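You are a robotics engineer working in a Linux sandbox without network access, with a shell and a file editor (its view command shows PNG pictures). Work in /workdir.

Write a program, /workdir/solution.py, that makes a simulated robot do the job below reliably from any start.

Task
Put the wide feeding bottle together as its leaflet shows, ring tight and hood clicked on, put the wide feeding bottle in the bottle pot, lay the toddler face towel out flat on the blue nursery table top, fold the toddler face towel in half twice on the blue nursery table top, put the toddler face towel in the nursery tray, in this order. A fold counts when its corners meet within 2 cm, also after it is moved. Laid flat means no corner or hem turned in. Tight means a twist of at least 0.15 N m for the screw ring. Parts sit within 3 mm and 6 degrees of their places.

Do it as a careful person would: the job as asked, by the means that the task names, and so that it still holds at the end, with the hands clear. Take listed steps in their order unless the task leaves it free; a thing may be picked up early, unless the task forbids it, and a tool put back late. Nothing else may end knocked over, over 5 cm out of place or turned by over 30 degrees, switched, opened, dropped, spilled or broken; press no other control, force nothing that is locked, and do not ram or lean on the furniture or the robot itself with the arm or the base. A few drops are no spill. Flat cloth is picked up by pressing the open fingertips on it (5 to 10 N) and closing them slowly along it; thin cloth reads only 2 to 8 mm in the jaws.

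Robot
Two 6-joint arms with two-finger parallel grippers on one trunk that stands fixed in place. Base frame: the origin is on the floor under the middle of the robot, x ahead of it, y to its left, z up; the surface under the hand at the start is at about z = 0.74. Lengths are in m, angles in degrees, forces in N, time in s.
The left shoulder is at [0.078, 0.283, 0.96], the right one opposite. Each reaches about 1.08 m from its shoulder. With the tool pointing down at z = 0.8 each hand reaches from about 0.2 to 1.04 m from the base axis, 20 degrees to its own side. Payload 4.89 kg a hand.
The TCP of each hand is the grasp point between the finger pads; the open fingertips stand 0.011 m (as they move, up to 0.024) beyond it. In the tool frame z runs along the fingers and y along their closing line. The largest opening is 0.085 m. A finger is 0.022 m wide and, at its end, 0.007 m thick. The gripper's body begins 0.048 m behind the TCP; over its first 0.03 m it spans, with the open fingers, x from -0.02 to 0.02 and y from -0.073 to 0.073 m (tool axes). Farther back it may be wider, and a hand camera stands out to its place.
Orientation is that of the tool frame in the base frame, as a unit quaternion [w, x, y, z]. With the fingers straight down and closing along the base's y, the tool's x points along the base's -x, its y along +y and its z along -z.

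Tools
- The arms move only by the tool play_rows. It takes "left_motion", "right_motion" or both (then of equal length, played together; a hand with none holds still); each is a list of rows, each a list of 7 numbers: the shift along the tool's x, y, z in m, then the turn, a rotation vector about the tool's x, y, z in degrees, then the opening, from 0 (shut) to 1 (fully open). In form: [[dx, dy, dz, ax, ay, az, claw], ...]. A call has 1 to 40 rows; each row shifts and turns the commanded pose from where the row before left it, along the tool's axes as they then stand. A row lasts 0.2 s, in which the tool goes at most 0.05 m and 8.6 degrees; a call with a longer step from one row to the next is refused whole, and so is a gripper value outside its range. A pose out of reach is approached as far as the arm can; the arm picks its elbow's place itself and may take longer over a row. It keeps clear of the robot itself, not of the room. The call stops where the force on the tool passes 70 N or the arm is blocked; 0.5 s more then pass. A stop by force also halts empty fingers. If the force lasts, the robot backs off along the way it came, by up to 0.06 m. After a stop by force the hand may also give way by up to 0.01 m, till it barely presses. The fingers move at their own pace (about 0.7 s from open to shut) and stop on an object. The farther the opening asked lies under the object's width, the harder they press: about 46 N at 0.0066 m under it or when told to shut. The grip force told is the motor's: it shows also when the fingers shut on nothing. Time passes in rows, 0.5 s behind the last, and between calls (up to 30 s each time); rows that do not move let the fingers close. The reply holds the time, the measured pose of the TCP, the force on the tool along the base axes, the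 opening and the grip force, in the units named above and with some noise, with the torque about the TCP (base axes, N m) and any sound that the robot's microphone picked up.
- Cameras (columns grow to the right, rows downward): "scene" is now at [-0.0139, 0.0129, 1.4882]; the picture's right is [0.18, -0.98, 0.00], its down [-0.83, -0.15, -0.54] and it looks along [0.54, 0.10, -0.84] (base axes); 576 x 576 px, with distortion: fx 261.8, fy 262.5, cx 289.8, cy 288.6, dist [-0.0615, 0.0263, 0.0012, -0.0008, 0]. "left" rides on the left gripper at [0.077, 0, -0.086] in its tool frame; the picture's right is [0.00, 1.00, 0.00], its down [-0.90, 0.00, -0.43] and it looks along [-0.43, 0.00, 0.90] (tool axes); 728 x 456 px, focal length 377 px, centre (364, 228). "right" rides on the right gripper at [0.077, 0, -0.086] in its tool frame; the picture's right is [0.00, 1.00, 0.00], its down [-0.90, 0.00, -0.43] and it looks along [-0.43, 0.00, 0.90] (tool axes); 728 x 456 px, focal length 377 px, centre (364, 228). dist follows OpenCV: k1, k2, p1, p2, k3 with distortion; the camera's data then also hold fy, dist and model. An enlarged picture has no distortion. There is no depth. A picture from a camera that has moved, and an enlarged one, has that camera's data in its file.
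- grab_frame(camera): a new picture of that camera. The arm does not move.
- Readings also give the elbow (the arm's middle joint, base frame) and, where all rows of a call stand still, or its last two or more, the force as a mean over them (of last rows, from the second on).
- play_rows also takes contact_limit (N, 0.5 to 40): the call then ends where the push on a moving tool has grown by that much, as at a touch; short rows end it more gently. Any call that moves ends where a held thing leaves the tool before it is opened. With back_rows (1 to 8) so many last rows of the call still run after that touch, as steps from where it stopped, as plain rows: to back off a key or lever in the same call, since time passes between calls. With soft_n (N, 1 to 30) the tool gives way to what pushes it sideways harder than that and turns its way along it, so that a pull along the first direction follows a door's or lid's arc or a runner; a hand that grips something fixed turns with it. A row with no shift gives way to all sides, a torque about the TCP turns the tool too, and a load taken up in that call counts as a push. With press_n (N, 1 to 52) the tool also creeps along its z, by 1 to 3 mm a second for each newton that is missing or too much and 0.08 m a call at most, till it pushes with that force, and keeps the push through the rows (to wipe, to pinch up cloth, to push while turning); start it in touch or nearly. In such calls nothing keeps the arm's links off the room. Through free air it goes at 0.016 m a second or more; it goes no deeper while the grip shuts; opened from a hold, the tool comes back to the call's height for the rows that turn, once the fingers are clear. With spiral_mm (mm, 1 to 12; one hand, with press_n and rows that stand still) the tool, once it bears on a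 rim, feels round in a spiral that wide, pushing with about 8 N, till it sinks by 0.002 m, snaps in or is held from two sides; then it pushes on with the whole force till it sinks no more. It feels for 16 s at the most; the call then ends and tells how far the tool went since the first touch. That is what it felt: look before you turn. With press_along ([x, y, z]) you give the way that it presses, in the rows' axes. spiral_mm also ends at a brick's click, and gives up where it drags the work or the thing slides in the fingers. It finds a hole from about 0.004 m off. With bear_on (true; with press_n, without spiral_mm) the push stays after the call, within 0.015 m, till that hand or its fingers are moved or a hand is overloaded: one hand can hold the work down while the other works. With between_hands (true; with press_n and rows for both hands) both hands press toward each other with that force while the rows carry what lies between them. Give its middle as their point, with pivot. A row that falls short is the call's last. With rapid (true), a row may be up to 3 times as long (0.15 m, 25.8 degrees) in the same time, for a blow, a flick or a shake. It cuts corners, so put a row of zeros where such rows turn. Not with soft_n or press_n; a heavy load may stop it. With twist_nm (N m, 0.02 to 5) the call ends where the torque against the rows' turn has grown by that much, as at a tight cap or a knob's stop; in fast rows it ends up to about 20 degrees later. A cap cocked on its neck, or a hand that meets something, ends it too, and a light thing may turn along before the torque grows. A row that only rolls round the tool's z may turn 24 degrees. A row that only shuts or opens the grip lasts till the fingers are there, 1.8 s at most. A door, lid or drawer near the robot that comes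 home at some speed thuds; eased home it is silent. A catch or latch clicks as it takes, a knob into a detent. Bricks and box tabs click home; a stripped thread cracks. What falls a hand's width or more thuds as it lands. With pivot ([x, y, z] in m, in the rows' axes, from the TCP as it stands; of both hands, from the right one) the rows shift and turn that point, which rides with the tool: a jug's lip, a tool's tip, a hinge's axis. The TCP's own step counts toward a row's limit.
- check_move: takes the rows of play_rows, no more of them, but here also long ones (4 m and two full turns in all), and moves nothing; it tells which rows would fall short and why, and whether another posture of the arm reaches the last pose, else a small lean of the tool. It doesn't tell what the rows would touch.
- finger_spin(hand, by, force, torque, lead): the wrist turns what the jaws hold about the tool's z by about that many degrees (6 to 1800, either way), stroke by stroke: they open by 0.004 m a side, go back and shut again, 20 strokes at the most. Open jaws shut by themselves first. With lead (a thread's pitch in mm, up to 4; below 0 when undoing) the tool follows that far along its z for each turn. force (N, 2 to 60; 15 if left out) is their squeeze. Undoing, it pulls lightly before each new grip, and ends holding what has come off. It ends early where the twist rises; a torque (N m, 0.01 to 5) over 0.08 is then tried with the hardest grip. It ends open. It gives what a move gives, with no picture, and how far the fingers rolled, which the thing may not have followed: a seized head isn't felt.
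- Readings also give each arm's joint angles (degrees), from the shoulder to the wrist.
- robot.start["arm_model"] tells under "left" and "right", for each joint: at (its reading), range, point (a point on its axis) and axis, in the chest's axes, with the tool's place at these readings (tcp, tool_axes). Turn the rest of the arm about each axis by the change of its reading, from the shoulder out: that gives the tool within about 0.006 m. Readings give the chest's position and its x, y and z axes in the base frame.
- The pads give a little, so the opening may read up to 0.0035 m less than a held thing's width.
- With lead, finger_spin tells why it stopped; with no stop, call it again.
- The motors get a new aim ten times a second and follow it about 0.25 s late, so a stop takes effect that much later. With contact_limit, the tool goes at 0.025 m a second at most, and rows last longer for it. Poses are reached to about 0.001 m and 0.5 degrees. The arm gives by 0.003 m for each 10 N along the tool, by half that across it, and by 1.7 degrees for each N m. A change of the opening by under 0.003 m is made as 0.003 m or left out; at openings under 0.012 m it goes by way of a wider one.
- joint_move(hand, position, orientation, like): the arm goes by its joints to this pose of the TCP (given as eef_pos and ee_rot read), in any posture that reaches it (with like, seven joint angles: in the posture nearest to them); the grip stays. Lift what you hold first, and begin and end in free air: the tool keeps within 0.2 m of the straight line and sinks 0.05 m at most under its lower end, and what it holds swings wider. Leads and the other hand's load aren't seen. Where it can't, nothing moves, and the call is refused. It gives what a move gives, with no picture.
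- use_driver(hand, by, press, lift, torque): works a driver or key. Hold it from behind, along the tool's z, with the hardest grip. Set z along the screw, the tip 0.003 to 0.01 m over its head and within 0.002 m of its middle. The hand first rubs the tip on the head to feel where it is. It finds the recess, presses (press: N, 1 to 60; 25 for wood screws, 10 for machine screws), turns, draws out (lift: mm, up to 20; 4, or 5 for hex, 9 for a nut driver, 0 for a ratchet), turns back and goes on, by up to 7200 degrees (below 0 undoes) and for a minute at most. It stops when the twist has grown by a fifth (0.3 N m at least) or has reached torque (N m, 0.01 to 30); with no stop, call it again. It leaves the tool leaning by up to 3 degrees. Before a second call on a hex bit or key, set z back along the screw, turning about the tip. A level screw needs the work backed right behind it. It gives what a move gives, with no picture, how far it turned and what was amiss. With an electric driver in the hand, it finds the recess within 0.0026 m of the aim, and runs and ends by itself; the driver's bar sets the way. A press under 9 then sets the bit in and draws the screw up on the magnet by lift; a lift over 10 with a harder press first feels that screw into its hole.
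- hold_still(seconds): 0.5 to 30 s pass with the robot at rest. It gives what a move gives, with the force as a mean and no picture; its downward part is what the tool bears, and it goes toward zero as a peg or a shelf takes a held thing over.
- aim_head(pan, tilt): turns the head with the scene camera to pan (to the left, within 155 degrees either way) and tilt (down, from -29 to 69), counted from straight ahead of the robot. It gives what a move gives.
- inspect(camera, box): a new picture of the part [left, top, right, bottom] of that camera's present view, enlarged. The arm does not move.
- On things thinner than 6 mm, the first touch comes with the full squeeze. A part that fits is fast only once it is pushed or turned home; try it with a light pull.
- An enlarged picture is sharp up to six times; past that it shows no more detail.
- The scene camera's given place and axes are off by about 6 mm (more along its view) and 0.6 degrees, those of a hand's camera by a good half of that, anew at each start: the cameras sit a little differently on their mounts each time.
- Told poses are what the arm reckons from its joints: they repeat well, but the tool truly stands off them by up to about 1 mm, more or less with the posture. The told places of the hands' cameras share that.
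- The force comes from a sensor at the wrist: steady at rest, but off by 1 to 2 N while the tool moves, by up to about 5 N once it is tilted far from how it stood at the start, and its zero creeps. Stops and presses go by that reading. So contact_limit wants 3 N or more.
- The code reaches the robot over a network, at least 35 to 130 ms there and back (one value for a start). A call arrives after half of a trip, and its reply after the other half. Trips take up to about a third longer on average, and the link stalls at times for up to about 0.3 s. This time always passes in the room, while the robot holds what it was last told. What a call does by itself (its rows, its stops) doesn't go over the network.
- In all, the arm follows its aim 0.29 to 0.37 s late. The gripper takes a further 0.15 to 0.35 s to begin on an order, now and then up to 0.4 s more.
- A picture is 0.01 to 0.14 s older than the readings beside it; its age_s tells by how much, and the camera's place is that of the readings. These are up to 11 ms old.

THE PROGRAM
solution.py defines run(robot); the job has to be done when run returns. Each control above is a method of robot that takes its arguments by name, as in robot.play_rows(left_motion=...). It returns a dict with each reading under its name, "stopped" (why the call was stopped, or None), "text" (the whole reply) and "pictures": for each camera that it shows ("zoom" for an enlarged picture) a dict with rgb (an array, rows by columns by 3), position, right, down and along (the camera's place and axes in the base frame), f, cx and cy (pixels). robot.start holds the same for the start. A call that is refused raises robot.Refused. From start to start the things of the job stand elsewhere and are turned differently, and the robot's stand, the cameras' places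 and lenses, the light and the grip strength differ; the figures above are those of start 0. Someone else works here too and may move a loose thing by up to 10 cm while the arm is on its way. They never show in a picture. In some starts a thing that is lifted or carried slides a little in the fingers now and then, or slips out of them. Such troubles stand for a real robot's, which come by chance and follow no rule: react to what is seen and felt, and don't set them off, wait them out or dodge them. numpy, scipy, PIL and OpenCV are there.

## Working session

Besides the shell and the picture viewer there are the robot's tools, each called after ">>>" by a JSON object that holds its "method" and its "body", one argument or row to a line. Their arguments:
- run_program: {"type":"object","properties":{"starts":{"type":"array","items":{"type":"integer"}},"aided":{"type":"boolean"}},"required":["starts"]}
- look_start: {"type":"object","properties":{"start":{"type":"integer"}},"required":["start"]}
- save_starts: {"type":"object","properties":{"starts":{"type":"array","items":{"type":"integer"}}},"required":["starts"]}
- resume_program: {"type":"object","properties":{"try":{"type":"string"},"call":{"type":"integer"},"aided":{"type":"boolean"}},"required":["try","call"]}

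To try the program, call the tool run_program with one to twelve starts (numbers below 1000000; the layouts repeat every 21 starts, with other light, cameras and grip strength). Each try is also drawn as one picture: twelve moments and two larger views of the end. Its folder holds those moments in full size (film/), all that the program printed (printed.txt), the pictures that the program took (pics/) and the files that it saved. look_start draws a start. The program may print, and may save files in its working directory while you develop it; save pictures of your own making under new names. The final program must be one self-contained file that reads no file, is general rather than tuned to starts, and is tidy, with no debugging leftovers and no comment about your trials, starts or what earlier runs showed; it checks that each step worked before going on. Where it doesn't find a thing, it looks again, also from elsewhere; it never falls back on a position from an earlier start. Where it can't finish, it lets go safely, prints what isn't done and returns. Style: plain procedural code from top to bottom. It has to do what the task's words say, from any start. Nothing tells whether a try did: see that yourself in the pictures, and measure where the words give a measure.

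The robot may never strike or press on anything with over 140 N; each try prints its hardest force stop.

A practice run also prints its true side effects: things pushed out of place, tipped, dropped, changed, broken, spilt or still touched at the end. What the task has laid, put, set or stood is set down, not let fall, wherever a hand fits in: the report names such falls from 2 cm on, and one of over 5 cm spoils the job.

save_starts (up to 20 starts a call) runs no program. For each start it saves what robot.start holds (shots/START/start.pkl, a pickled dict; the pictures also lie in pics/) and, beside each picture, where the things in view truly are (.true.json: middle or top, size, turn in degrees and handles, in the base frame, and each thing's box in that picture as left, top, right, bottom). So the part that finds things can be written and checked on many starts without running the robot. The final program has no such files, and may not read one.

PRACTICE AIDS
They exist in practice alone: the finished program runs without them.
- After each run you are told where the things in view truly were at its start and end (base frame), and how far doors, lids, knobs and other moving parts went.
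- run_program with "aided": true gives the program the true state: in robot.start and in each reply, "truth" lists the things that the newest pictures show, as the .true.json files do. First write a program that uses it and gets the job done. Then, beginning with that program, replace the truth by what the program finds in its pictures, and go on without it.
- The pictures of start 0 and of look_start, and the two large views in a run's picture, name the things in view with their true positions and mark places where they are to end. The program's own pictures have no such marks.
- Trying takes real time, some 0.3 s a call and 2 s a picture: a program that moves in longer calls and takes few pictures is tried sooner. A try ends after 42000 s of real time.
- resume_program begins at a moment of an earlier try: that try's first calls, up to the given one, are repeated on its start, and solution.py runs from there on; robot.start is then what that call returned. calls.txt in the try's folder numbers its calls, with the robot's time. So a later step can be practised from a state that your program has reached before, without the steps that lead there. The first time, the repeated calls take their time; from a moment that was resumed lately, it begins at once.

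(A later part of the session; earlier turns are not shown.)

```bash
cd /workdir; cat dev/s3_move.py
```

```text
# ---------------------------------------------------------------- moving

def tool_axes(pose):
    return Rotation.from_euler('ZYX', pose[3:6], degrees=True).as_matrix() @ FINGERS_DOWN


def tcp(hand):
    return np.array(READING[hand + '_eef_pos'], float)


def jaws(hand):
    return READING[hand + '_opening']


def measured_pose(hand, like):
    """The pose that the hand reads, with the whole turns of the yaw and the gap taken from a like pose."""
    axes = Rotation.from_quat(np.roll(READING[hand + '_ee_rot'], -1)).as_matrix()
    yaw, tilt, lean = Rotation.from_matrix(axes @ FINGERS_DOWN).as_euler('ZYX', degrees=True)
    return np.array([*tcp(hand), like[3] + (yaw - like[3] + 180) % 360 - 180, tilt, lean, like[6]])


def reach(hand, xy):
    return np.linalg.norm(np.asarray(xy)[..., :2] - ARM_BASE[hand], axis=-1)


def to(xy=None, z=None, yaw=None, gap=None, tilt=0.0, lean=0.0, step=0.048, turn=8.2):
    """The end of one leg of a hand's way; what is left out stays as it is. Step and turn are the most for a row."""
    x, y, tilt, lean = (None,) * 4 if xy is None else (xy[0], xy[1], tilt, lean)
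    return {'pose': np.array([x, y, z, yaw, tilt, lean, gap], float), 'step': step, 'turn': turn}


def ways_for(legs):
    """The poses, row by row, of the hands that the legs name; within a leg the hands keep time with each other."""
    ways = {hand: [AIM[hand]] for hand in HANDS if any(hand in leg for leg in legs)}
    for leg in legs:
        changes, count = {}, 1
        for hand, way in ways.items():
            end = leg.get(hand, to())
            change = changes[hand] = np.nan_to_num(end['pose'] - way[-1])
            count = max(count, np.linalg.norm(change[:3]) / end['step'], np.abs(change[3:6]).sum() / end['turn'])
        count = int(np.ceil(count - 1e-6))
        for hand, way in ways.items():
            start = way[-1]
            way += [start + changes[hand] * np.r_[[row / count] * 6, 1] for row in range(1, count + 1)]
    return ways


def row_between(before, after):
    axes = tool_axes(before)
    shift = axes.T @ (after[:3] - before[:3])
    turn = Rotation.from_matrix(axes.T @ tool_axes(after)).as_rotvec(degrees=True)
    if abs(turn[2]) > 8.5 and np.linalg.norm(shift) < 3e-4:
        shift[:2] = turn[:2] = 0
    return np.round([*shift, *turn, np.clip(after[6] / FULLY_OPEN, 0, 1)], 7).tolist()


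def keep_track(hand, way, stopped, press):
    """Works out where the commanded pose stands after a call, since the next rows count from there."""
    way = np.array(way)
    if stopped:
        fine = np.stack([np.interp(np.arange(0, len(way) - 0.99, 0.02), range(len(way)), part) for part in way.T], 1)
        misses = np.linalg.norm(fine[:, :3] - tcp(hand), axis=1)
        misses += np.abs((fine[:, 3] - measured_pose(hand, way[0])[3] + 180) % 360 - 180) * 0.001
        AIM[hand] = fine[misses.argmin()]
        AIM[hand][6] = way[max(1, int(np.ceil(misses.argmin() * 0.02)))][6]
    else:
        AIM[hand] = way[-1]
    now = measured_pose(hand, AIM[hand])
    astray = np.linalg.norm(now[:3] - AIM[hand][:3]) > 0.0025 or np.abs(now[3:6] - AIM[hand][3:6]).max() > 1.2
    moved = np.ptp(way[:, :3], axis=0).max() > 0
    if press:
        AIM[hand][2] = now[2] - 0.00044 * press
    elif stopped and ('measured' in stopped or astray):
        AIM[hand] = now
    elif moved and astray and np.linalg.norm(READING[hand + '_contact_force']) < 4:
        AIM[hand] = now


def play(robot, legs, **options):
    """Plays legs, each a dict of ends by hand. Gives the reason if the robot stopped early."""
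    ways = ways_for(legs)
    for first in range(0, len(next(iter(ways.values()))) - 1, 40):
        pieces = {hand: way[first:first + 41] for hand, way in ways.items()}
        rows = {hand + '_motion': [row_between(*pair) for pair in zip(piece, piece[1:])]
                for hand, piece in pieces.items()}
        READING.update(robot.play_rows(**rows, **options))
        if READING['stopped']:
            break
    for hand, piece in pieces.items():
        keep_track(hand, piece, READING['stopped'], options.get('press_n'))
    return READING['stopped']


def go(robot, hand, *ends, **options):
    return play(robot, [{hand: end} for end in ends], **options)


def line_up(robot, hand, xy, z=None):
    """Takes out what the hand's reading is still off from a place."""
    for _ in range(2):
        off = np.r_[xy, tcp(hand)[2] if z is None else z] - tcp(hand)
        if np.linalg.norm(off) > 0.0008:
            go(robot, hand, to(AIM[hand][:2] + off[:2], AIM[hand][2] + off[2]), to())


def rest_of(hand):
    return to((0.45, 0.52 * SIDE[hand]), 1.06, 0, step=0.1, turn=18)


def park(robot, hands=HANDS):
    """Takes empty hands up and aside, out of the other's way and of the head camera's view."""
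    hands = [hand for hand in hands if np.linalg.norm(AIM[hand][:3] - rest_of(hand)['pose'][:3]) > 0.02]
    low = {hand: to(z=TRAVEL) for hand in hands if AIM[hand][2] < TRAVEL - 0.005}
    if low:
        play(robot, [low])
    if hands:
        play(robot, [{hand: rest_of(hand) for hand in hands}], rapid=True)


def travel(robot, hand, xy, yaw, gap=None, z=TRAVEL):
    """Brings a hand over a place, high enough to clear everything on the table."""
    park(robot, [other for other in HANDS if other != hand])
    rise = [to(z=z)] if AIM[hand][2] < z - 0.005 else []
    if hand in HELD:
        return go(robot, hand, *rise, to(xy, z, yaw), to())
    return go(robot, hand, *rise, to(), to(xy, z, yaw, gap, step=0.09, turn=20), to(), rapid=True)


# ---------------------------------------------------------------- looking

def camera_shift(picture, hand):
    """How far a hand's camera sits off its given place, in the tool's axes, by where it shows the open finger pads."""
    edges = [((0.008, 0, 0.0105), (-0.008, 0, 0.0105), (0, -1, 0)), ((-0.011, 0, 0.005), (-0.011, 0, -0.018), (0, -1, 0)),
             ((0.011, 0.002, 0.009), (0.011, 0.006, 0.009), (0, 0, 1)), ((0.011, 0.007, 0.007), (0.011, 0.007, 0.002), (0, 1, 0))]
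    rims = np.array([[np.linspace(first, last, 8) + (0, jaws(hand) / 2, 0) + way * np.array(out)
                      for first, last, out in edges] for way in (0.0007, -0.0007)]).reshape(2, -1, 3)
    axes = tool_axes(AIM[hand])
    rims = tcp(hand) + np.concatenate([rims, rims * (1, -1, 1)], 1) @ axes.T
    light = cv2.GaussianBlur(np.log(picture['rgb'].max(2) + np.float32(8)), (0, 0), 1.0)
    best = np.zeros(3)
    for step, count in ((0.001, 10), (0.00025, 5)):
        shifts = best + step * (np.indices((2 * count + 1,) * 3).reshape(3, -1).T - count)
        points = rims - (shifts @ axes.T)[:, None, None]
        at = np.round(pixels(picture, points[..., :2], points[..., 2:])).astype(int)
        outside, inside = np.moveaxis(light[at[..., 1].clip(0, len(light) - 1), at[..., 0]], 1, 0)
        best = shifts[np.minimum(outside - inside, 0.6).sum(1).argmax()]
    return best


def hand_view(robot, hand, centre=None, half=0.22, z=TABLE):
    picture = robot.grab_frame(camera=hand)['pictures'][hand]
    picture = dict(picture, position=picture['position'] + tool_axes(AIM[hand]) @ SCENE[hand])
    return plan_view(picture, tcp(hand)[:2] if centre is None else centre, half, 0.001, z)


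def corrected(picture):
    return dict(picture, position=picture['position'] + np.r_[SCENE['offset'], 0])


def enlarged(robot, centre, half):
    """The head camera's enlarged picture of a square on the table."""
    picture = corrected(SCENE['picture'])
    at = pixels(picture, grid(centre, half, 2 * half).reshape(-1, 2), TABLE)
    side = min(np.ptp(at, axis=0).max(), len(picture['rgb']) - 2)
    low = np.clip((at.min(0) + at.max(0) - side) / 2, 0, len(picture['rgb']) - 1 - side)
    box = [int(value) for value in (*low, *(low + side))]
    return corrected(robot.inspect(camera='scene', box=box)['pictures']['zoom'])


def loose_things():
    return [name for name in ROUND if name not in MOUNTED and name not in [held[0] for held in HELD.values()]]


def survey(robot):
    """Finds the table and the things on it with the head camera, and gives its view."""
    park(robot)
    SCENE['picture'] = robot.grab_frame(camera='scene')['pictures']['scene']
    view = plan_view(corrected(SCENE['picture']), AHEAD, 0.8, 0.002)
    if 'edge' not in SCENE:
        trace_table(view)
    for name in OBLONG:
        if name not in PLACE or outline_fit(view, name, PLACE[name][None, :2], PLACE[name][2:], blur=0.006)[0] < 0.3:
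            fit, xy, yaw = find_anywhere(view, name)
            if fit > 0.35:
                PLACE[name] = np.r_[xy, yaw]
    between = [PLACE[name][:2] for name in ('tray', 'basket') if name in PLACE]
    middle = SCENE['middle'] = np.mean(between, 0) - (0.04, 0) if len(between) == 2 else AHEAD
    close = view if 'bottle' in MOUNTED else plan_view(enlarged(robot, middle - (0, 0.04), 0.36), middle, 0.5, 0.0015)
    for name in loose_things():
        fit, xy, _ = find_anywhere(close, name)
        if fit < 0.5 and close is not view:
            fit, xy, _ = max((fit, xy, 0), find_anywhere(view, name), key=lambda found: found[0])
        if fit > 0.4:
            PLACE[name] = np.r_[xy, 0]
    return view


def glance(robot, hand, wanted):
    """Brings the places of the loose things that a hand's camera sees up to date; tells if the wanted one is there."""
    view = hand_view(robot, hand)
    seen = {}
    for name in loose_things():
        fit, xy = find_near(view, name, PLACE[name][:2], 0.033) if name in PLACE else (0, None)
        if fit < 0.55:
            fit, xy, _ = find_anywhere(view, name)
            fit -= 0.1
        if fit >= 0.55:
            seen[name] = xy
    shifts = [xy - PLACE[name][:2] for name, xy in seen.items() if name in PLACE]
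    shifts = [shift for shift in shifts if np.linalg.norm(shift) < 0.04]
    if shifts and not SCENE['offset'].any():
        SCENE['offset'] = np.median(shifts, 0) + 1e-9
        for place in [SCENE['edge'], SCENE['middle'], *PLACE.values()]:
            place[:2] += SCENE['offset']
    PLACE.update({name: np.r_[xy, 0] for name, xy in seen.items()})
    return wanted in seen


def search(robot, name):
    """Looks for a thing with the head camera, and then from above with each hand."""
    PLACE.pop(name, None)
    if not HELD:
        survey(robot)
    back = PLACE['leaflet'][0] - 0.12 if 'leaflet' in PLACE else 0.55
    for x, y in ((back, 0.0), (back - 0.22, 0.0), (back - 0.05, 0.25), (back - 0.22, 0.25), (back - 0.22, -0.28),
                 (back, -0.28)):
        if name in PLACE:
            return
        hand = min(HELD or HANDS, key=lambda one: reach(one, (x, y)))
        if reach(hand, (x, y)) < 0.84:
            travel(robot, hand, (x, y), 0, FULLY_OPEN, 0.99)
            glance(robot, hand, name)
    if name not in PLACE:
        raise GiveUp(f'the {name} is not to be seen')
```

```bash
cd /workdir; cat dev/s4_bottle.py
```

```text
# ---------------------------------------------------------------- the bottle

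def room_at(xy, z, yaw, gap, but=()):
    """The least distance between a hand that points down and the things on the table."""
    discs = [((0, side * across), radius, over) for side in (-1, 1) for across, radius, over in
             ((gap / 2 + 0.004, 0.012, -0.022), (gap / 2 + 0.016, 0.017, 0.012), (0.053, 0.022, 0.043))]
    discs += [((0, 0), 0.045, 0.07), ((-0.077, 0), 0.04, 0.055)]
    room = 1.0
    for offset, radius, over in discs:
        centre, height = xy + turned(offset, yaw), z + over - TABLE
        for name in PLACE:
            if name not in but and height < height_of(name) + (0.03 if name == 'basket' else 0.004):
                room = min(room, gap_to(name, centre) - radius + (LEAFLET_LEAN * height if name == 'leaflet' else 0))
    return room


def grip_yaws(hand, name):
    """Two yaws at right angles between which the hand can roll round a part; the second is None without the room."""
    yaws = np.arange(-120, 121, 15)
    part = PARTS[name]
    rooms = np.array([room_at(PLACE[name][:2], TABLE + part['hold'], yaw, part['wide'], [name]) for yaw in yaws])
    sweeps = np.array([rooms[first:first + 7].min() for first in range(len(yaws) - 6)])
    best = np.argmax(np.minimum(sweeps, 0.012) - 2e-5 * np.abs(yaws[:-6]))
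    if sweeps[best] > 0.004 and hand == 'right':
        return yaws[best], yaws[best + 6]
    return yaws[np.argmax(np.minimum(rooms, 0.015) - 2e-5 * np.abs(yaws))], None


def free_spot(name, hand, near):
    """A place on the table, in reach of this hand and the right one, with room all round for the hand."""
    spots = grid(SCENE['middle'], 0.35, 0.01).reshape(-1, 2)
    spots = spots[(inside_table(spots) > 0.07) & (np.maximum(reach(hand, spots), reach('right', spots)) < 0.8)
                  & (reach('right', spots) > 0.36)]
    if 'leaflet' in PLACE:
        spots = spots[(PLACE['leaflet'][:2] - spots) @ heading(PLACE['leaflet'][2]) > 0.07]
    if len(spots) == 0:
        raise GiveUp('no part of the table top is in reach')
    room = np.zeros(len(spots))
    for other in PLACE:
        if other != name:
            tall = other == 'bottle' or name == 'bottle' and other in PARTS
            room = np.minimum(room, gap_to(other, spots) - (0.135 if tall else 0.085))
    return spots[np.argmax(room - 0.02 * np.linalg.norm(spots - near, axis=1))]


def holds(hand):
    least, most = PARTS[HELD[hand][0]]['reads']
    return least < jaws(hand) < most


def lose(robot, hand):
    """Forgets a part that is no longer properly in the jaws."""
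    PLACE.pop(HELD.pop(hand)[0], None)
    go(robot, hand, to(gap=0.06))


def release(robot, hand, gap):
    HELD.pop(hand, None)
    go(robot, hand, to(gap=gap), to(z=AIM[hand][2] + 0.03, step=0.015), to(z=max(TRAVEL, AIM[hand][2] + 0.03)))


def carry(robot, hand, xy, yaw, over):
    """Takes the held part to a place, its foot at least that high over the table. Tells if it is still held."""
    start = AIM[hand][:2]
    way = start + np.linspace(0, 1, 30)[:, None] * (xy - start)
    passed = [height_of(name) + 0.012 for name in PLACE if name != 'leaflet' and gap_to(name, way).min() < 0.11]
    z = TABLE + HELD[hand][1] + max([over] + passed)
    park(robot, [other for other in HANDS if other != hand])
    rise = [to(z=min(z, AIM[hand][2] + 0.015), step=0.008), to(z=z, step=0.035)] if AIM[hand][2] < z else []
    stopped = go(robot, hand, *rise, to(xy, z, yaw, step=0.04), to())
    if stopped and holds(hand):
        stopped = go(robot, hand, to(z=z), to(xy, z, yaw), to())
    if stopped or not holds(hand):
        lose(robot, hand)
    return hand in HELD


def set_down(robot, hand):
    """Stands the held part on a free spot of the table."""
    name, hold = HELD[hand]
    spot = free_spot(name, hand, AIM[hand][:2])
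    if carry(robot, hand, spot, 0, 0.03):
        go(robot, hand, to(z=TABLE + hold + 0.018))
        go(robot, hand, to(z=TABLE + hold - 0.004, step=0.004), contact_limit=4)
        PLACE[name] = np.r_[tcp(hand)[:2], 0]
        release(robot, hand, FULLY_OPEN if name == 'sleeve' else 0.07)


def close_on(robot, name, centred):
    """Finds a standing part and shuts a hand on it; with centred, from two sides in turn, which puts it on the
    hand's axis. Gives the hand and, if the part was centred, its place."""
    part = PARTS[name]
    hold = TABLE + part['hold'] + (0.004 if name == 'bottle' and 'teat' in MOUNTED else 0)
    for _ in range(6):
        if name not in PLACE:
            search(robot, name)
        expected = PLACE[name][:2].copy()
        hand = 'right' if reach('right', expected) < max(0.85, reach('left', expected)) else 'left'
        travel(robot, hand, expected, grip_yaws(hand, name)[0], part['wide'], TRAVEL + 0.02 * (name == 'bottle'))
        if not glance(robot, hand, name):
            del PLACE[name]
            continue
        xy = PLACE[name][:2]
        if np.linalg.norm(xy - expected) > 0.045:
            continue
        first, second = grip_yaws(hand, name)
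        go(robot, hand, to(xy, yaw=first), to(z=max(hold + 0.02, 0.825, TABLE + height_of(name) + 0.025)))
        if go(robot, hand, to(z=hold, step=0.005), contact_limit=6):
            continue
        if find_near(hand_view(robot, hand, xy, 0.3), name, xy, 0.003)[0] < 0.2:
            continue
        line_up(robot, hand, tcp(hand)[:2], hold)
        place = None
        if centred and second is not None:
            go(robot, hand, to(gap=part['snug']))
            before, across = tcp(hand)[:2], heading(first + 90)
            go(robot, hand, to(gap=part['wide']), to(yaw=second, turn=23), to(), to(gap=0))
            place = tcp(hand)[:2] + across * ((before - tcp(hand)[:2]) @ across)
        else:
            go(robot, hand, to(gap=0))
        HELD[hand] = (name, tcp(hand)[2] - TABLE)
        if holds(hand):
            del PLACE[name]
            return hand, place
        release(robot, hand, part['wide'])
    raise GiveUp(f'the {name} could not be gripped')


def fetch(robot, name):
    """Takes a part centred in the right hand, first moving it to where that can be done. Gives its place."""
    for _ in range(4):
        hand, place = close_on(robot, name, True)
        if place is not None:
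            return place
        set_down(robot, hand)
    raise GiveUp(f'there is no room to centre the {name}')


def centre_bottle(robot):
    """Finds the bottle's axis by the fingers, which also lines up what lies on its neck."""
    PLACE['bottle'] = np.r_[fetch(robot, 'bottle'), 0]
    SCENE['axis'], SCENE['yaw'] = PLACE['bottle'][:2].copy(), AIM['right'][3]
    release(robot, 'right', PARTS['bottle']['wide'])


def stand_bottle_clear(robot):
    """Moves the bottle to where the hand can get at each of the other parts without touching it."""
    if 'bottle' not in PLACE:
        search(robot, 'bottle')
    crowded = any(name not in PLACE or gap_to(name, PLACE['bottle'][:2]) < 0.125 for name in PARTS if name != 'bottle')
    if crowded or reach('right', PLACE['bottle']) > 0.8:
        set_down(robot, close_on(robot, 'bottle', False)[0])
    centre_bottle(robot)


def bring_over_bottle(robot, name):
    """Fetches a part and holds it just over the bottle, on its axis, with the hand turned as it was when it found
    that axis. Gives the hand's place for that, or None."""
    place, yaw = fetch(robot, name), SCENE['yaw']
    off = turned(place - tcp('right')[:2], yaw - AIM['right'][3])
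    if 'bottle' not in PLACE or np.linalg.norm(PLACE['bottle'][:2] - SCENE['axis']) > 0.012:
        set_down(robot, 'right')
        centre_bottle(robot)
        return None
    target = SCENE['axis'] - off
    if not carry(robot, 'right', target, yaw, 0):
        return None
    if find_near(hand_view(robot, 'right'), 'bottle', SCENE['axis'], 0.003)[0] < 0.15:
        set_down(robot, 'right')
        search(robot, 'bottle')
        centre_bottle(robot)
        return None
    line_up(robot, 'right', target)
    return target


def over_seat(name):
    """How far the foot of the part in the right hand is over its seat."""
    return tcp('right')[2] - HELD['right'][1] - TABLE - PARTS[name]['seat']


def rock(robot):
    """Rocks the held part round on its foot under a light push, so that a rim under it guides it to the middle."""
    xy = AIM['right'][:2]
    leans = [to(xy, tilt=tilt, lean=lean) for tilt, lean in 5 * heading(np.arange(0, 721, 45))]
    go(robot, 'right', *leans, to(xy), to(), press_n=5, pivot=[0, 0, float(HELD['right'][1])])


def lower_to_seat(robot, name, target, clear, slack):
    """Lowers the held part by touch from that far over its seat; where it lands on a rim, it rocks it and then tries
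    close by."""
    seat = TABLE + PARTS[name]['seat'] + HELD['right'][1]
    go(robot, 'right', to(z=seat + clear, step=0.02))
    for shift in [np.zeros(2), *(0.0012 * heading(np.arange(0, 360, 90))), *(0.0022 * heading(np.arange(45, 360, 90)))]:
        line_up(robot, 'right', target + shift)
        touched = go(robot, 'right', to(z=seat - 0.007, step=0.003), contact_limit=4)
        if not touched or not holds('right'):
            return False
        before = 1.0
        while slack < over_seat(name) < before - 0.0015:
            before = over_seat(name)
            rock(robot)
        if over_seat(name) < slack:
            return True
        go(robot, 'right', to(z=tcp('right')[2] + 0.003), to(), to())
    return False


def seen_on_bottle(robot, name):
    view = hand_view(robot, 'right')
    fit, xy = find_near(view, name, SCENE['axis'], 0.009, PARTS[name]['seat'])
    return fit > 0.35 and np.linalg.norm(xy - SCENE['axis']) < 0.009


def note_mounted(name):
    MOUNTED.append(name)
    PLACE.pop(name, None)
    LOOKS['bottle'].update(LOOKS[name])
    ROUND['bottle'] += [(height + PARTS[name]['seat'], radius) for height, radius in ROUND[name]]


def take_back(robot):
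    """After a part did not go on: puts it down again, if it is still held, and finds the bottle's axis anew."""
    if 'right' in HELD:
        go(robot, 'right', to(z=TABLE + HELD['right'][1] + height_of('bottle') + 0.012, step=0.015))
        set_down(robot, 'right')
    centre_bottle(robot)


def mount_sleeve(robot):
    """The soft sleeve is held squashed, so the jaws let it round out as it passes the neck and then the body."""
    for _ in range(4):
        if bring_over_bottle(robot, 'sleeve') is None:
            continue
        hold = TABLE + HELD.pop('right')[1]
        go(robot, 'right', to(z=hold + 0.107, step=0.01))
        easing = [to(gap=gap) for gap in (0.033, 0.038, 0.042, 0.046)]
        go(robot, 'right', *easing, to(z=hold + 0.082, step=0.005), contact_limit=4)
        if jaws('right') < 0.055 or go(robot, 'right', to(z=0.81, step=0.005), contact_limit=4):
            z, yaw = AIM['right'][2:4]
            easing = [to(z=z - 0.003 * row, yaw=yaw - 8 * row, gap=0.047 + 0.003 * row) for row in range(1, 5)]
            go(robot, 'right', *easing, contact_limit=4)
        release(robot, 'right', 0.075)
        LOOKS['bottle'].update(LOOKS['sleeve'])
        if not seen_on_bottle(robot, 'sleeve'):
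            centre_bottle(robot)
        if seen_on_bottle(robot, 'sleeve'):
            return note_mounted('sleeve')
        PLACE.pop('sleeve', None)
    raise GiveUp('the sleeve did not slide down the bottle')


def mount_on_neck(robot, name):
    for _ in range(4):
        target = bring_over_bottle(robot, name)
        if target is None:
            continue
        if lower_to_seat(robot, name, target, 0.018, 0.007 if name == 'teat' else 0.004):
            release(robot, 'right', 0.055)
            if seen_on_bottle(robot, name):
                return note_mounted(name)
        take_back(robot)
    raise GiveUp(f'the {name} did not go onto the bottle')


def start_ring(robot):
    """Puts the ring over the teat and turns it onto the thread until it lifts the bottle."""
    for _ in range(4):
        target = bring_over_bottle(robot, 'ring')
        if target is None:
            continue
        for _ in range(3):
            if not lower_to_seat(robot, 'ring', target, 0.02, 0.003):
                break
            go(robot, 'right', to(yaw=max(SCENE['yaw'] - 200, -130), turn=20), press_n=8)
            foot = tcp('right')[2]
            before = find_near(hand_view(robot, 'right'), 'sleeve', SCENE['axis'], 0.006, 0.011)[1]
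            go(robot, 'right', to(z=foot + 0.02, step=0.007), to())
            after = find_near(hand_view(robot, 'right'), 'sleeve', SCENE['axis'], 0.012, 0.031)[1]
            if holds('right') and np.linalg.norm(after - before) < 0.004:
                HELD['right'] = ('ring', foot - TABLE)
                del PLACE['bottle']
                return
            go(robot, 'right', to(yaw=SCENE['yaw'], turn=23))
        take_back(robot)
    raise GiveUp('the ring did not take the thread')


def tighten_ring(robot):
    """The left hand takes the bottle's body from the side, in the air, and the right hand screws the ring home."""
    hold = HELD['right'][1]
    body, yaw, tilt = np.array([0.55, -0.05, 0.98]), -75, -80
    along = tool_axes([0, 0, 0, yaw, tilt, 0])[:, 2]
    near, far = body - 0.07 * along, body - 0.15 * along + [0, 0, 0.04]
    top = body[2] + hold - 0.062
    go(robot, 'right', to(z=top, step=0.035), to(body, step=0.04))
    if not holds('right'):
        raise GiveUp('the bottle slipped out of the hand')
    go(robot, 'left', to(far, far[2], yaw, FULLY_OPEN, tilt, step=0.08, turn=18), to(), rapid=True)
    go(robot, 'left', to(near, near[2], tilt=tilt), to(body, body[2], tilt=tilt, step=0.02), to(), to(gap=0))
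    if not 0.044 < jaws('left') < 0.06:
        raise GiveUp('the left hand did not get hold of the bottle')
    tight = False
    for _ in range(8):
        go(robot, 'right', to(gap=0.062), to(yaw=130, turn=23), to(), to(gap=0))
        stopped = go(robot, 'right', to(z=AIM['right'][2] - 0.002, yaw=-110, turn=12), twist_nm=0.25)
        if stopped and holds('right'):
            tight = True
            break
    hold -= top - tcp('right')[2]
    HELD['right'] = ('ring', hold)
    go(robot, 'left', to(gap=FULLY_OPEN), to(near, near[2], tilt=tilt, step=0.025), to(far, far[2], tilt=tilt))
    park(robot, ['left'])
    go(robot, 'right', to(SCENE['axis'], yaw=0), to(z=TABLE + hold + 0.02, step=0.04))
    go(robot, 'right', to(z=TABLE + hold - 0.015, step=0.004), contact_limit=4)
    SCENE['axis'] = tcp('right')[:2]
    PLACE['bottle'] = np.r_[SCENE['axis'], 0]
    release(robot, 'right', 0.07)
    if not tight:
        raise GiveUp('the ring did not come tight')
    PARTS['ring']['seat'] -= 0.006
    PARTS['bottle'].update(hold=0.118, wide=0.070, snug=0.046, reads=PARTS['ring']['reads'])
    if not seen_on_bottle(robot, 'ring'):
        raise GiveUp('the bottle does not stand where it was put')
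    note_mounted('ring')


def mount_hood(robot):
    for _ in range(4):
        target = bring_over_bottle(robot, 'hood')
        if target is None:
            continue
        if lower_to_seat(robot, 'hood', target, 0.02, 0.006):
            for force in (35, 45, 52):
                heard = READING['text']
                go(robot, 'right', *[to()] * 4, press_n=force)
                if any(sound in heard + READING['text'] for sound in ('snap', 'click')):
                    note_mounted('hood')
                    HELD['right'] = ('hood', tcp('right')[2] - TABLE)
                    go(robot, 'right', to(z=tcp('right')[2] + 0.002))
                    del PLACE['bottle']
                    return
        take_back(robot)
    raise GiveUp('the hood did not click on')


def make_room(robot):
    """With the bottle, slides its pot a little aside if the flat towel would not have room."""
    pot, rooms = PLACE['pot'][:2].copy(), {}
    for angle in (None, *range(90, 271, 30)):
        PLACE['pot'][:2] = pot if angle is None else pot + 0.036 * heading(angle)
        if angle is None or inside_table(PLACE['pot'][:2]) > 0.05 and gap_to('tray', PLACE['pot'][:2]) > 0.05:
            rooms[angle] = min(towel_place(*TOWEL)[2], 0.035) + 0.008 * (angle is None)
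        if rooms[None] > 0.035:
            break
    angle = max(rooms, key=rooms.get)
    PLACE['pot'][:2] = pot if angle is None else pot + 0.036 * heading(angle)
    if angle is not None:
        z = tcp('right')[2]
        go(robot, 'right', to(z=z + 0.003), to(pot + 0.041 * heading(angle), step=0.004), to(PLACE['pot']), to())
        go(robot, 'right', to(z=z - 0.004, step=0.003), contact_limit=4)


def put_in_pot(robot):
    hold = HELD['right'][1]
    for _ in range(5):
        if 'pot' not in PLACE:
            search(robot, 'pot')
        pot = PLACE['pot'][:2]
        if not carry(robot, 'right', pot + (0.05, 0), 0, 0.075):
            raise GiveUp('the bottle slipped out of the hand')
        if not glance(robot, 'right', 'pot'):
            del PLACE['pot']
            continue
        pot = PLACE['pot'][:2]
        go(robot, 'right', to(pot, step=0.03), to())
        touched = go(robot, 'right', to(z=TABLE + hold - 0.008, step=0.005), contact_limit=4)
        view = hand_view(robot, 'right')
        if touched and tcp('right')[2] < TABLE + hold + 0.025 and find_near(view, 'pot', pot, 0.006)[0] > 0.25:
            PLACE.pop('bottle', None)
            make_room(robot)
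            release(robot, 'right', 0.075)
            MOUNTED.append('bottle')
            LOOKS['pot'].update(white=1, beige=1, pink=1)
            ROUND['pot'] += ROUND['bottle']
            return
    raise GiveUp('the bottle did not go into the pot')


def assemble_bottle(robot):
    stand_bottle_clear(robot)
    mount_sleeve(robot)
    centre_bottle(robot)
    mount_on_neck(robot, 'vent')
    mount_on_neck(robot, 'teat')
    centre_bottle(robot)
    start_ring(robot)
    tighten_ring(robot)
    mount_hood(robot)
```

```bash
cd /workdir; cat dev/s5a_cloth.py dev/s5b_towel.py dev/s9_run.py
```

```text
# ---------------------------------------------------------------- the towel in pictures

def across(vector):
    return np.array([-vector[1], vector[0]])


def bearing(vector):
    return np.degrees(np.arctan2(vector[1], vector[0]))


def towel_outline(view):
    """Points 2 mm apart, anticlockwise round the largest patch of the towel's colour in a view, and its area."""
    cloth = cv2.morphologyEx(view['cloth'].astype(np.uint8), cv2.MORPH_OPEN, np.ones((3, 3), np.uint8))
    outlines = cv2.findContours(cloth, cv2.RETR_EXTERNAL, cv2.CHAIN_APPROX_NONE)[0]
    points = max(outlines, key=cv2.contourArea, default=np.zeros((1, 1, 2)))[:, 0, ::-1] * view['cell'] + view['corner']
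    area = cv2.contourArea(points.astype(np.float32), oriented=True)
    if abs(area) < 0.001:
        return None, 0.0
    points = gaussian_filter1d(points[::1 if area > 0 else -1], 1.2, axis=0, mode='wrap')
    along = np.cumsum(np.linalg.norm(points - np.roll(points, 1, 0), axis=1))
    marks = np.arange(0, along[-1], 0.002)
    return np.stack([np.interp(marks, along, part, period=along[-1]) for part in points.T], 1), abs(area)


def corners_of(view, outline):
    """The pointed places of an outline, each with its two edges and with how much it looks like one of the towel's
    own corners: square, evenly shaded and standing well out from the rest."""
    ahead, behind = np.roll(outline, -10, 0) - outline, np.roll(outline, 10, 0) - outline
    angles = np.degrees(np.arctan2(*ahead.T) - np.arctan2(*behind.T)) % 360
    light = cv2.GaussianBlur(view['light'], (0, 0), 0.8)
    steps = np.array([(a, b) for a in range(4, 18, 2) for b in range(4, 22 - a, 2)]) * 0.001
    corners = []
    for at in np.flatnonzero((angles < 140) & (angles == minimum_filter1d(angles, 19, mode='wrap'))):
        tip = outline[at]
        sides = [outline[(at + way * np.arange(2, 16)) % len(outline)] for way in (1, -1)]
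        edges = np.array([unit(side[-4:].mean(0) - side[:4].mean(0)) for side in sides])
        close = np.array([unit(side[4:7].mean(0) - side[:3].mean(0)) for side in sides])
        skew = abs(np.degrees(np.arccos(np.clip(close[0] @ close[1], -1, 1))) - 86)
        shading = min(sample(view, light, tip + steps @ close).std(), 0.15)
        doubt = 0.7 + skew / 19 + shading / 0.04 - np.linalg.norm(tip - outline.mean(0)) / 0.06
        corners.append({'tip': tip, 'edges': edges, 'trust': 1 / (1 + np.exp(doubt)),
                        'angle': np.degrees(np.arccos(np.clip(edges[0] @ edges[1], -1, 1)))})
    return corners


def look_at_towel(robot, z=CLOTH):
    """The towel's outline, area and corners as the head camera sees them with the hands aside."""
    outline = towel_outline(survey(robot))[0]
    if outline is None:
        raise GiveUp('the towel is not to be seen')
    middle = (outline.min(0) + outline.max(0)) / 2
    half = np.ptp(outline, axis=0).max() / 2 + 0.06
    view = plan_view(enlarged(robot, middle, half), middle, half + 0.06, 0.001, z)
    outline, area = towel_outline(view)
    if outline is None:
        raise GiveUp('the towel is not to be seen')
    return outline, area, corners_of(view, outline)


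def corner_below(robot, hand, expected):
    """The corner that a hand's camera sees at about the expected place, or None."""
    view = hand_view(robot, hand, expected, 0.14, CLOTH)
    outline = towel_outline(view)[0]
    corners = [] if outline is None else corners_of(view, outline)
    corners = [corner for corner in corners if np.linalg.norm(corner['tip'] - expected) < 0.03]
    return min(corners, key=lambda corner: np.linalg.norm(corner['tip'] - expected), default=None)


def box_of(outline):
    """The four corners of the smallest oblong round an outline: near left, near right, far left, far right."""
    points = cv2.boxPoints(cv2.minAreaRect(outline.astype(np.float32))).astype(float)
    left, right = np.split(points[np.argsort(-points[:, 1])], 2)
    return np.stack([left[np.argsort(left[:, 0])], right[np.argsort(right[:, 0])]], 1).reshape(4, 2)


# ---------------------------------------------------------------- handling the towel

def edge_grip(point, inward, yaw):
    """A pinch of the hem at a point: one finger pins the cloth a flap's length in, and the other sweeps up to it."""
    return {'start': point + inward * (FLAP - PINCH_GAP / 2), 'end': point + inward * (FLAP - 0.003), 'yaw': yaw}


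def corner_grip(corner, toward, pinned=False):
    """A pinch of a corner, on the hem that leads toward a point, or astride the tip if that is a narrow one."""
    if corner['angle'] < 62:
        middle = unit(corner['edges'].sum(0))
        spot = corner['tip'] + 0.032 * middle
        return {'start': spot, 'end': spot, 'yaw': bearing(middle)}
    which = np.argmax(corner['edges'] @ (toward - corner['tip']))
    hem = corner['edges'][which]
    inward = across(hem) * (1 - 2 * which)
    inset = INSET + max(0.0, FLAP * (corner['edges'][1 - which] @ hem))
    grip = edge_grip(corner['tip'] + inset * hem, inward, bearing(hem))
    return grip if pinned else dict(grip, end=grip['start'])


def can_grip(hand, grip):
    """Tells if a hand can make a pinch, and sets its yaw to one that the wrist can take."""
    grip['yaw'] = (grip['yaw'] + 90 * SIDE[hand] + 180) % 360 - 180 - 90 * SIDE[hand]
    if not -195 < grip['yaw'] * SIDE[hand] < 60:
        grip['yaw'] -= 180 * np.sign(grip['yaw'])
    return (0.3 < reach(hand, grip['start']) < 0.87 and inside_table(grip['start']) > 0.012
            and room_at(grip['start'], TABLE + 0.028, grip['yaw'], PINCH_GAP) > 0.002)


def arms_apart(spots):
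    """Tells if both hands can be at their spots at once, each clear of the other's arm."""
    for hand, other in (HANDS, HANDS[::-1]):
        arm = ARM_BASE[other] + np.linspace(0, 1, 30)[:, None] * (spots[other] - ARM_BASE[other])
        if np.linalg.norm(arm - spots[hand], axis=1).min() < HANDS_APART:
            return False
    return spots['left'][1] > spots['right'][1]


def hover(robot, grips, z=0.82):
    """Brings the open hands over their pinches, from the sides where there are two."""
    park(robot, [hand for hand in HANDS if hand not in grips])
    side = 0.05 * (len(grips) - 1)
    play(robot, [{hand: to(z=max(AIM[hand][2], 0.95)) for hand in grips},
                 {hand: to(grip['start'] + (0, side * SIDE[hand]), 0.95, grip['yaw'], PINCH_GAP, step=0.09, turn=20)
                  for hand, grip in grips.items()}, {hand: to() for hand in grips}], rapid=True)
    play(robot, [{hand: to(grip['start'], 0.92) for hand, grip in grips.items()}, {hand: to(z=z) for hand in grips},
                 {hand: to() for hand in grips}])


def has_cloth(hand):
    return 0.0015 < jaws(hand) < 0.03 and AIM[hand][6] < 0.001


def pinch(robot, grips, low):
    """Presses the open fingertips on the cloth, from a height just over it, closes them and lifts a little.
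    Gives the hands that then hold cloth."""
    if play(robot, [{hand: to(grip['start'], yaw=grip['yaw']) for hand, grip in grips.items()},
                    {hand: to(z=low, step=0.012) for hand in grips}]):
        return []
    closing = [{hand: to(grip['start'] + (grip['end'] - grip['start']) * part, gap=PINCH_GAP * (1 - part))
                for hand, grip in grips.items()} for part in (0, 0, *np.linspace(0.125, 1, 8), 1)]
    play(robot, closing, press_n=7)
    play(robot, [{hand: to(z=tcp(hand)[2] + 0.012, step=0.008) for hand in grips}, {hand: to() for hand in grips}])
    return [hand for hand in grips if has_cloth(hand)]


def let_go(robot, hands, gap=0.05):
    play(robot, [{hand: to(gap=gap) for hand in hands}, {hand: to(z=AIM[hand][2] + 0.03, step=0.012) for hand in hands},
                 {hand: to(z=max(AIM[hand][2] + 0.03, TRAVEL)) for hand in hands}])


def towel_place(depth, width):
    """The middle and yaw of the roomiest oblong of that size on the table, and the room round it."""
    sides = np.array([(x, y) for x in np.linspace(-0.5, 0.5, 7) for y in np.linspace(-0.5, 0.5, 9)]) * (depth, width)
    middles = grid(SCENE['middle'], 0.2, 0.01).reshape(-1, 2)
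    best = (-1.0,)
    for yaw in range(-20, 21, 4):
        points = middles[:, None] + turned(sides, yaw)
        rooms = [inside_table(points).min(1) + 0.005,
                 0.9 - np.maximum(reach('left', points[:, -1]), reach('right', points[:, -9]))]
        rooms += [gap_to(name, points).min(1) - 0.02 * (name == 'leaflet') for name in PLACE]
        if 'pot' in PLACE:
            rooms.append(gap_to('pot', points[:, [0, 8]]).min(1) - 0.04)
        rooms = np.minimum(rooms, 0.07)
        score = rooms.min(0) + 0.3 * rooms.mean(0) - 2e-4 * abs(yaw) - 0.02 * np.linalg.norm(middles - SCENE['middle'], axis=1)
        if score.max() > best[0]:
            best = (score.max(), middles[score.argmax()], yaw, rooms.min(0)[score.argmax()])
    return best[1:]


def held_line(hands, middle, yaw, width, z, **pace):
    """Ends for one hand at a place, or for two side by side about it."""
    half = width / 2 * (len(hands) - 1) * heading(yaw + 90)
    return {hand: to(middle + SIDE[hand] * half, z, yaw - 90 * SIDE[hand], **pace) for hand in hands}


def stretch(robot, middle, yaw):
    """Draws the hands apart till the cloth between them is taut. Gives how far they then are apart, or 0."""
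    stopped = play(robot, [held_line(HANDS, middle, yaw, 0.43, HANG, step=0.004)], contact_limit=3)
    return np.linalg.norm(tcp('left') - tcp('right')) if stopped and all(map(has_cloth, HANDS)) else 0.0


def lift_and_lay(robot, hands):
    """Lets the pinched towel hang, taut if two hands hold it, and draws it out over the table, away from the robot.
    Gives the depth that it is meant to have if it hung by a whole hem, else None."""
    middle, yaw, _ = towel_place(*TOWEL)
    width = max(np.linalg.norm(tcp(hands[0]) - tcp(hands[-1])) - 0.015, HANDS_APART)
    play(robot, [{hand: to(z=0.96, step=0.035) for hand in hands},
                 held_line(hands, middle, yaw, width, HANG, step=0.035), {hand: to() for hand in hands}])
    taut = stretch(robot, middle, yaw) if len(hands) == 2 and all(map(has_cloth, hands)) else 0.0
    empty = [hand for hand in hands if not has_cloth(hand)]
    if empty:
        play(robot, [{hand: to(gap=0.05) for hand in empty}])
        park(robot, empty)
    hands = [hand for hand in hands if hand not in empty]
    if not hands:
        return None
    width = taut - 0.012 if taut else np.linalg.norm(tcp(hands[0]) - tcp(hands[-1]))
    hems = [side for side in TOWEL if abs(taut + 0.03 - side) < 0.022]
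    depth = sum(TOWEL) - hems[0] if hems else 0.22 if taut > TOWEL[1] or not taut else 0.28
    middle, yaw, room = towel_place(depth, max(width + 0.04, 0.2))
    if not hems:
        width = max(width + 2 * min(room - 0.015, 0), HANDS_APART)
    forward, hang = heading(yaw), depth - FLAP + 0.03
    end = middle + forward * (depth / 2 - LANDS)
    start = end - forward * (hang + 0.035)
    while 'pot' in PLACE and gap_to('pot', start + np.linspace(-0.5, 0.5, 9)[:, None] * width * across(forward)).min() < 0.015:
        start = start + 0.005 * forward
    way = [(start, HANG), (start, TABLE + hang + 0.025), (start + 0.05 * forward, TABLE + hang - 0.015),
           (end - 0.025 * forward, TABLE + 0.045), (end, TABLE + 0.032)]
    legs = [held_line(hands, xy, yaw, width, z, step=0.028) for xy, z in way]
    play(robot, legs[:2] + [{hand: to() for hand in hands}] * 3 + legs[2:])
    let_go(robot, hands)
    return depth if hems else None


def pull_from_heap(robot):
    """Pinches the towel in its middle, as it lies heaped, and lays it on the table."""
    outline = look_at_towel(robot, TABLE + 0.035)[0]
    spots = grid(outline.mean(0), 0.1, 0.01).reshape(-1, 2)
    depths = np.array([cv2.pointPolygonTest(outline.astype(np.float32), tuple(spot), True) for spot in spots])
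    if 'basket' in PLACE:
        depths = np.minimum(depths, np.abs(gap_to('basket', spots)) - 0.02)
    spot = spots[depths.argmax()]
    hand = min(HANDS, key=lambda one: reach(one, spot))
    grips = {hand: {'start': spot, 'end': spot, 'yaw': 0}}
    hover(robot, grips, 0.86)
    go(robot, hand, to(z=0.78, step=0.005), contact_limit=5)
    view = hand_view(robot, hand, spot, 0.1, TABLE + 0.02)
    if sample(view, view['cloth'], grid(spot - (0.035, 0), 0.02, 0.004)).mean() > 0.6 and pinch(robot, grips, AIM[hand][2]):
        return lift_and_lay(robot, [hand])
    return let_go(robot, [hand], PINCH_GAP)


def best_corners(corners, avoid):
    """Two corners, by hand, that the hands can pinch at once and that promise to open the towel; failing that, one.
    Corners near the places to avoid count for less."""
    choices = []
    for left, right in permutations(corners, 2):
        pair = {'left': left, 'right': right}
        grips = {'left': corner_grip(left, right['tip']), 'right': corner_grip(right, left['tip'])}
        apart = np.linalg.norm(left['tip'] - right['tip'])
        if all(can_grip(hand, grips[hand]) for hand in HANDS) and arms_apart({hand: grips[hand]['end'] for hand in HANDS}):
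            again = sum(np.linalg.norm(corner['tip'] - place) < 0.05 for corner in (left, right) for place in avoid)
            worth = left['trust'] * right['trust'] * (0.3 if apart > TOWEL[1] + 0.03 else 1) * 0.5 ** again ** 2
            choices.append((worth * (1 + 0.3 * abs(unit(left['tip'] - right['tip'])[1])), pair))
    for corner in corners:
        hand = min(HANDS, key=lambda one: reach(one, corner['tip']))
        if can_grip(hand, corner_grip(corner, SCENE['middle'])):
            again = sum(np.linalg.norm(corner['tip'] - place) < 0.05 for place in avoid)
            choices.append((0.05 * corner['trust'] * 0.3 ** again, {hand: corner}))
    return max(choices, key=lambda choice: choice[0], default=(0, None))[1]


def grip_corners(robot, corners, low, pinned=False):
    """Pinches a corner with each hand that has one, after a look from close by. Gives the hands that hold cloth."""
    toward = {hand: corners[other]['tip'] if other in corners else SCENE['middle'] for hand, other in (HANDS, HANDS[::-1])}
    grips = {hand: corner_grip(corner, toward[hand], pinned) for hand, corner in corners.items()}
    if not all([can_grip(hand, grip) for hand, grip in grips.items()]):
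        return []
    hover(robot, grips)
    for hand, corner in corners.items():
        seen = corner_below(robot, hand, corner['tip'])
        if seen is None:
            return []
        for key in ('start', 'end'):
            grips[hand][key] = grips[hand][key] + seen['tip'] - corner['tip']
    return pinch(robot, grips, low)


def flat_corners(outline, area, corners):
    """The corners, in the order of box_of, if the towel lies as a whole oblong of its full size; else None."""
    box = box_of(outline)
    own = [min(corners, key=lambda corner: np.linalg.norm(corner['tip'] - place), default=None) for place in box]
    if None in own or any(np.linalg.norm(corner['tip'] - place) > 0.025 or abs(corner['angle'] - 90) > 15
                          for corner, place in zip(own, box)):
        return None
    sides = np.array([np.linalg.norm(own[a]['tip'] - own[b]['tip']) for a, b in ((0, 1), (2, 3), (0, 2), (1, 3))])
    full = np.repeat(TOWEL if sides[:2].sum() < sides[2:].sum() else TOWEL[::-1], 2)
    return own if (sides > full - 0.016).all() and area > 0.95 * np.prod(TOWEL) else None


def spread_towel(robot):
    """Lays the towel out by its most promising corners, again and again, till it lies flat. Gives its corners."""
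    avoid = []
    for _ in range(8):
        outline, area, corners = look_at_towel(robot)
        flat = flat_corners(outline, area, corners)
        if flat:
            return flat
        in_basket = 'basket' in PLACE and gap_to('basket', outline.mean(0)) < 0.02
        chosen = None if in_basket else best_corners(corners, avoid)
        if chosen is None or len(avoid) > 5:
            pull_from_heap(robot)
            avoid = []
            continue
        hands = grip_corners(robot, chosen, TABLE + 0.04)
        if len(hands) < len(chosen):
            let_go(robot, chosen, PINCH_GAP)
            avoid += [corner['tip'] for hand, corner in chosen.items() if hand not in hands]
        else:
            by_hem = lift_and_lay(robot, hands)
            avoid = [] if by_hem else [AIM[hand][:2] for hand in hands]
    raise GiveUp('the towel does not lie flat')


def swing_over(robot, ends, layers):
    """Carries the pinched hem over in an arc low enough to leave the rest where it lies, and puts it down."""
    starts = {hand: AIM[hand][:2] for hand in ends}
    span = np.mean([np.linalg.norm(ends[hand] - starts[hand]) for hand in ends])
    rest = TABLE + 0.03 + 0.004 * layers
    arc = [(0.15, 0.17), (0.4, 0.3), (0.6, 0.3), (0.85, 0.15), (1, 0)]
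    play(robot, [{hand: to(starts[hand] + part * (ends[hand] - starts[hand]), rest + rise * span, step=0.018)
                  for hand in ends} for part, rise in arc] + [{hand: to() for hand in ends}])
    kept = all(map(has_cloth, ends))
    let_go(robot, ends)
    return kept


def fold_lengthwise(robot, corners):
    """Folds the flat towel with both hands, its near hem onto the far one or the other way, as there is more room."""
    tips = np.array([corner['tip'] for corner in corners])
    rooms = [min(gap_to(name, (3 * stays.sum(0) + moves.sum(0)) / 8) for name in ('pot', 'leaflet') if name in PLACE)
             for stays, moves in ((tips[:2], tips[2:]), (tips[2:], tips[:2]))]
    moves, stays = (slice(2, 4), slice(0, 2)) if rooms[0] > min(rooms[1], 0.16) else (slice(0, 2), slice(2, 4))
    spots = {hand: tip + 0.02 * unit(tips.mean(0) - tip) for hand, tip in zip(HANDS, tips[stays])}
    hover(robot, {hand: {'start': spots[hand], 'yaw': bearing(spots[other] - spots[hand])} for hand, other in (HANDS, HANDS[::-1])})
    targets = {hand: corner_below(robot, hand, tip) for hand, tip in zip(HANDS, tips[stays])}
    if None in targets.values():
        return False
    pair = dict(zip(HANDS, corners[moves]))
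    if len(grip_corners(robot, pair, TABLE + 0.033, True)) < 2:
        let_go(robot, HANDS, PINCH_GAP)
        return False
    way = unit(tips[stays].sum(0) - tips[moves].sum(0))
    ends = {hand: targets[hand]['tip'] + INSET * unit(targets[other]['tip'] - targets[hand]['tip']) - LANDS * way
            for hand, other in (HANDS, HANDS[::-1])}
    return swing_over(robot, ends, 1)


def fold_across(robot, outline):
    """Folds the left end of the strip onto its right end."""
    box = box_of(outline)
    left, right = box[::2].mean(0), box[1::2].mean(0)
    way = unit(right - left)
    grip = edge_grip(left, way, bearing(across(way)))
    hand = 'left' if reach('left', right) < max(0.85, reach('right', left)) else 'right'
    hover(robot, {hand: grip})
    hand_view(robot, hand)
    if not pinch(robot, {hand: grip}, TABLE + 0.038):
        let_go(robot, [hand], PINCH_GAP)
        return False
    return swing_over(robot, {hand: right - LANDS * way}, 3)


def put_in_tray(robot, outline):
    """Pinches the folded towel at its last fold and draws it into the tray."""
    box = box_of(outline)
    left, right = box[::2].mean(0), box[1::2].mean(0)
    way, length = unit(right - left), np.linalg.norm(right - left)
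    grip = edge_grip(left, way, bearing(across(way)))
    hover(robot, {'right': grip}, 0.83)
    hand_view(robot, 'right')
    if not pinch(robot, {'right': grip}, TABLE + 0.05):
        let_go(robot, ['right'], PINCH_GAP)
        return False
    middle, yaw = PLACE['tray'][:2], (PLACE['tray'][2] + 45) % 90 - 45
    back = heading(yaw + 90)
    hang = length - FLAP + 0.03
    end = middle + back * (length / 2 - LANDS)
    start = end - back * (hang + 0.005)
    high = TABLE + max(hang + 0.06, height_of('pot') + 0.04)
    go(robot, 'right', to(AIM['right'][:2] + way * hang / 2, TABLE + hang, step=0.015), to(z=high, step=0.03),
       to(start, high, yaw, step=0.03), to(), to())
    hand_view(robot, 'right')
    go(robot, 'right', to(z=TABLE + hang + 0.02, step=0.015), to(start + 0.03 * back, TABLE + hang - 0.005, step=0.015),
       to(end, TABLE + 0.046, step=0.015), to())
    let_go(robot, ['right'])
    return True


def do_towel(robot):
    for _ in range(3):
        if fold_lengthwise(robot, spread_towel(robot)):
            break
    fold_across(robot, look_at_towel(robot, CLOTH + 0.003)[0])
    put_in_tray(robot, look_at_towel(robot, CLOTH + 0.008)[0])
    look_at_towel(robot, CLOTH + 0.012)
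# ---------------------------------------------------------------- the job

def begin(robot):
    READING.update(robot.start)
    for hand in HANDS:
        AIM[hand] = measured_pose(hand, [0, 0, 0, 0, 0, 0, FULLY_OPEN])
        SCENE[hand] = camera_shift(robot.start['pictures'][hand], hand)
    SCENE['offset'] = np.zeros(2)
    survey(robot)


def run(robot):
    begin(robot)
    assemble_bottle(robot)
    put_in_pot(robot)
    do_towel(robot)
    park(robot)
```

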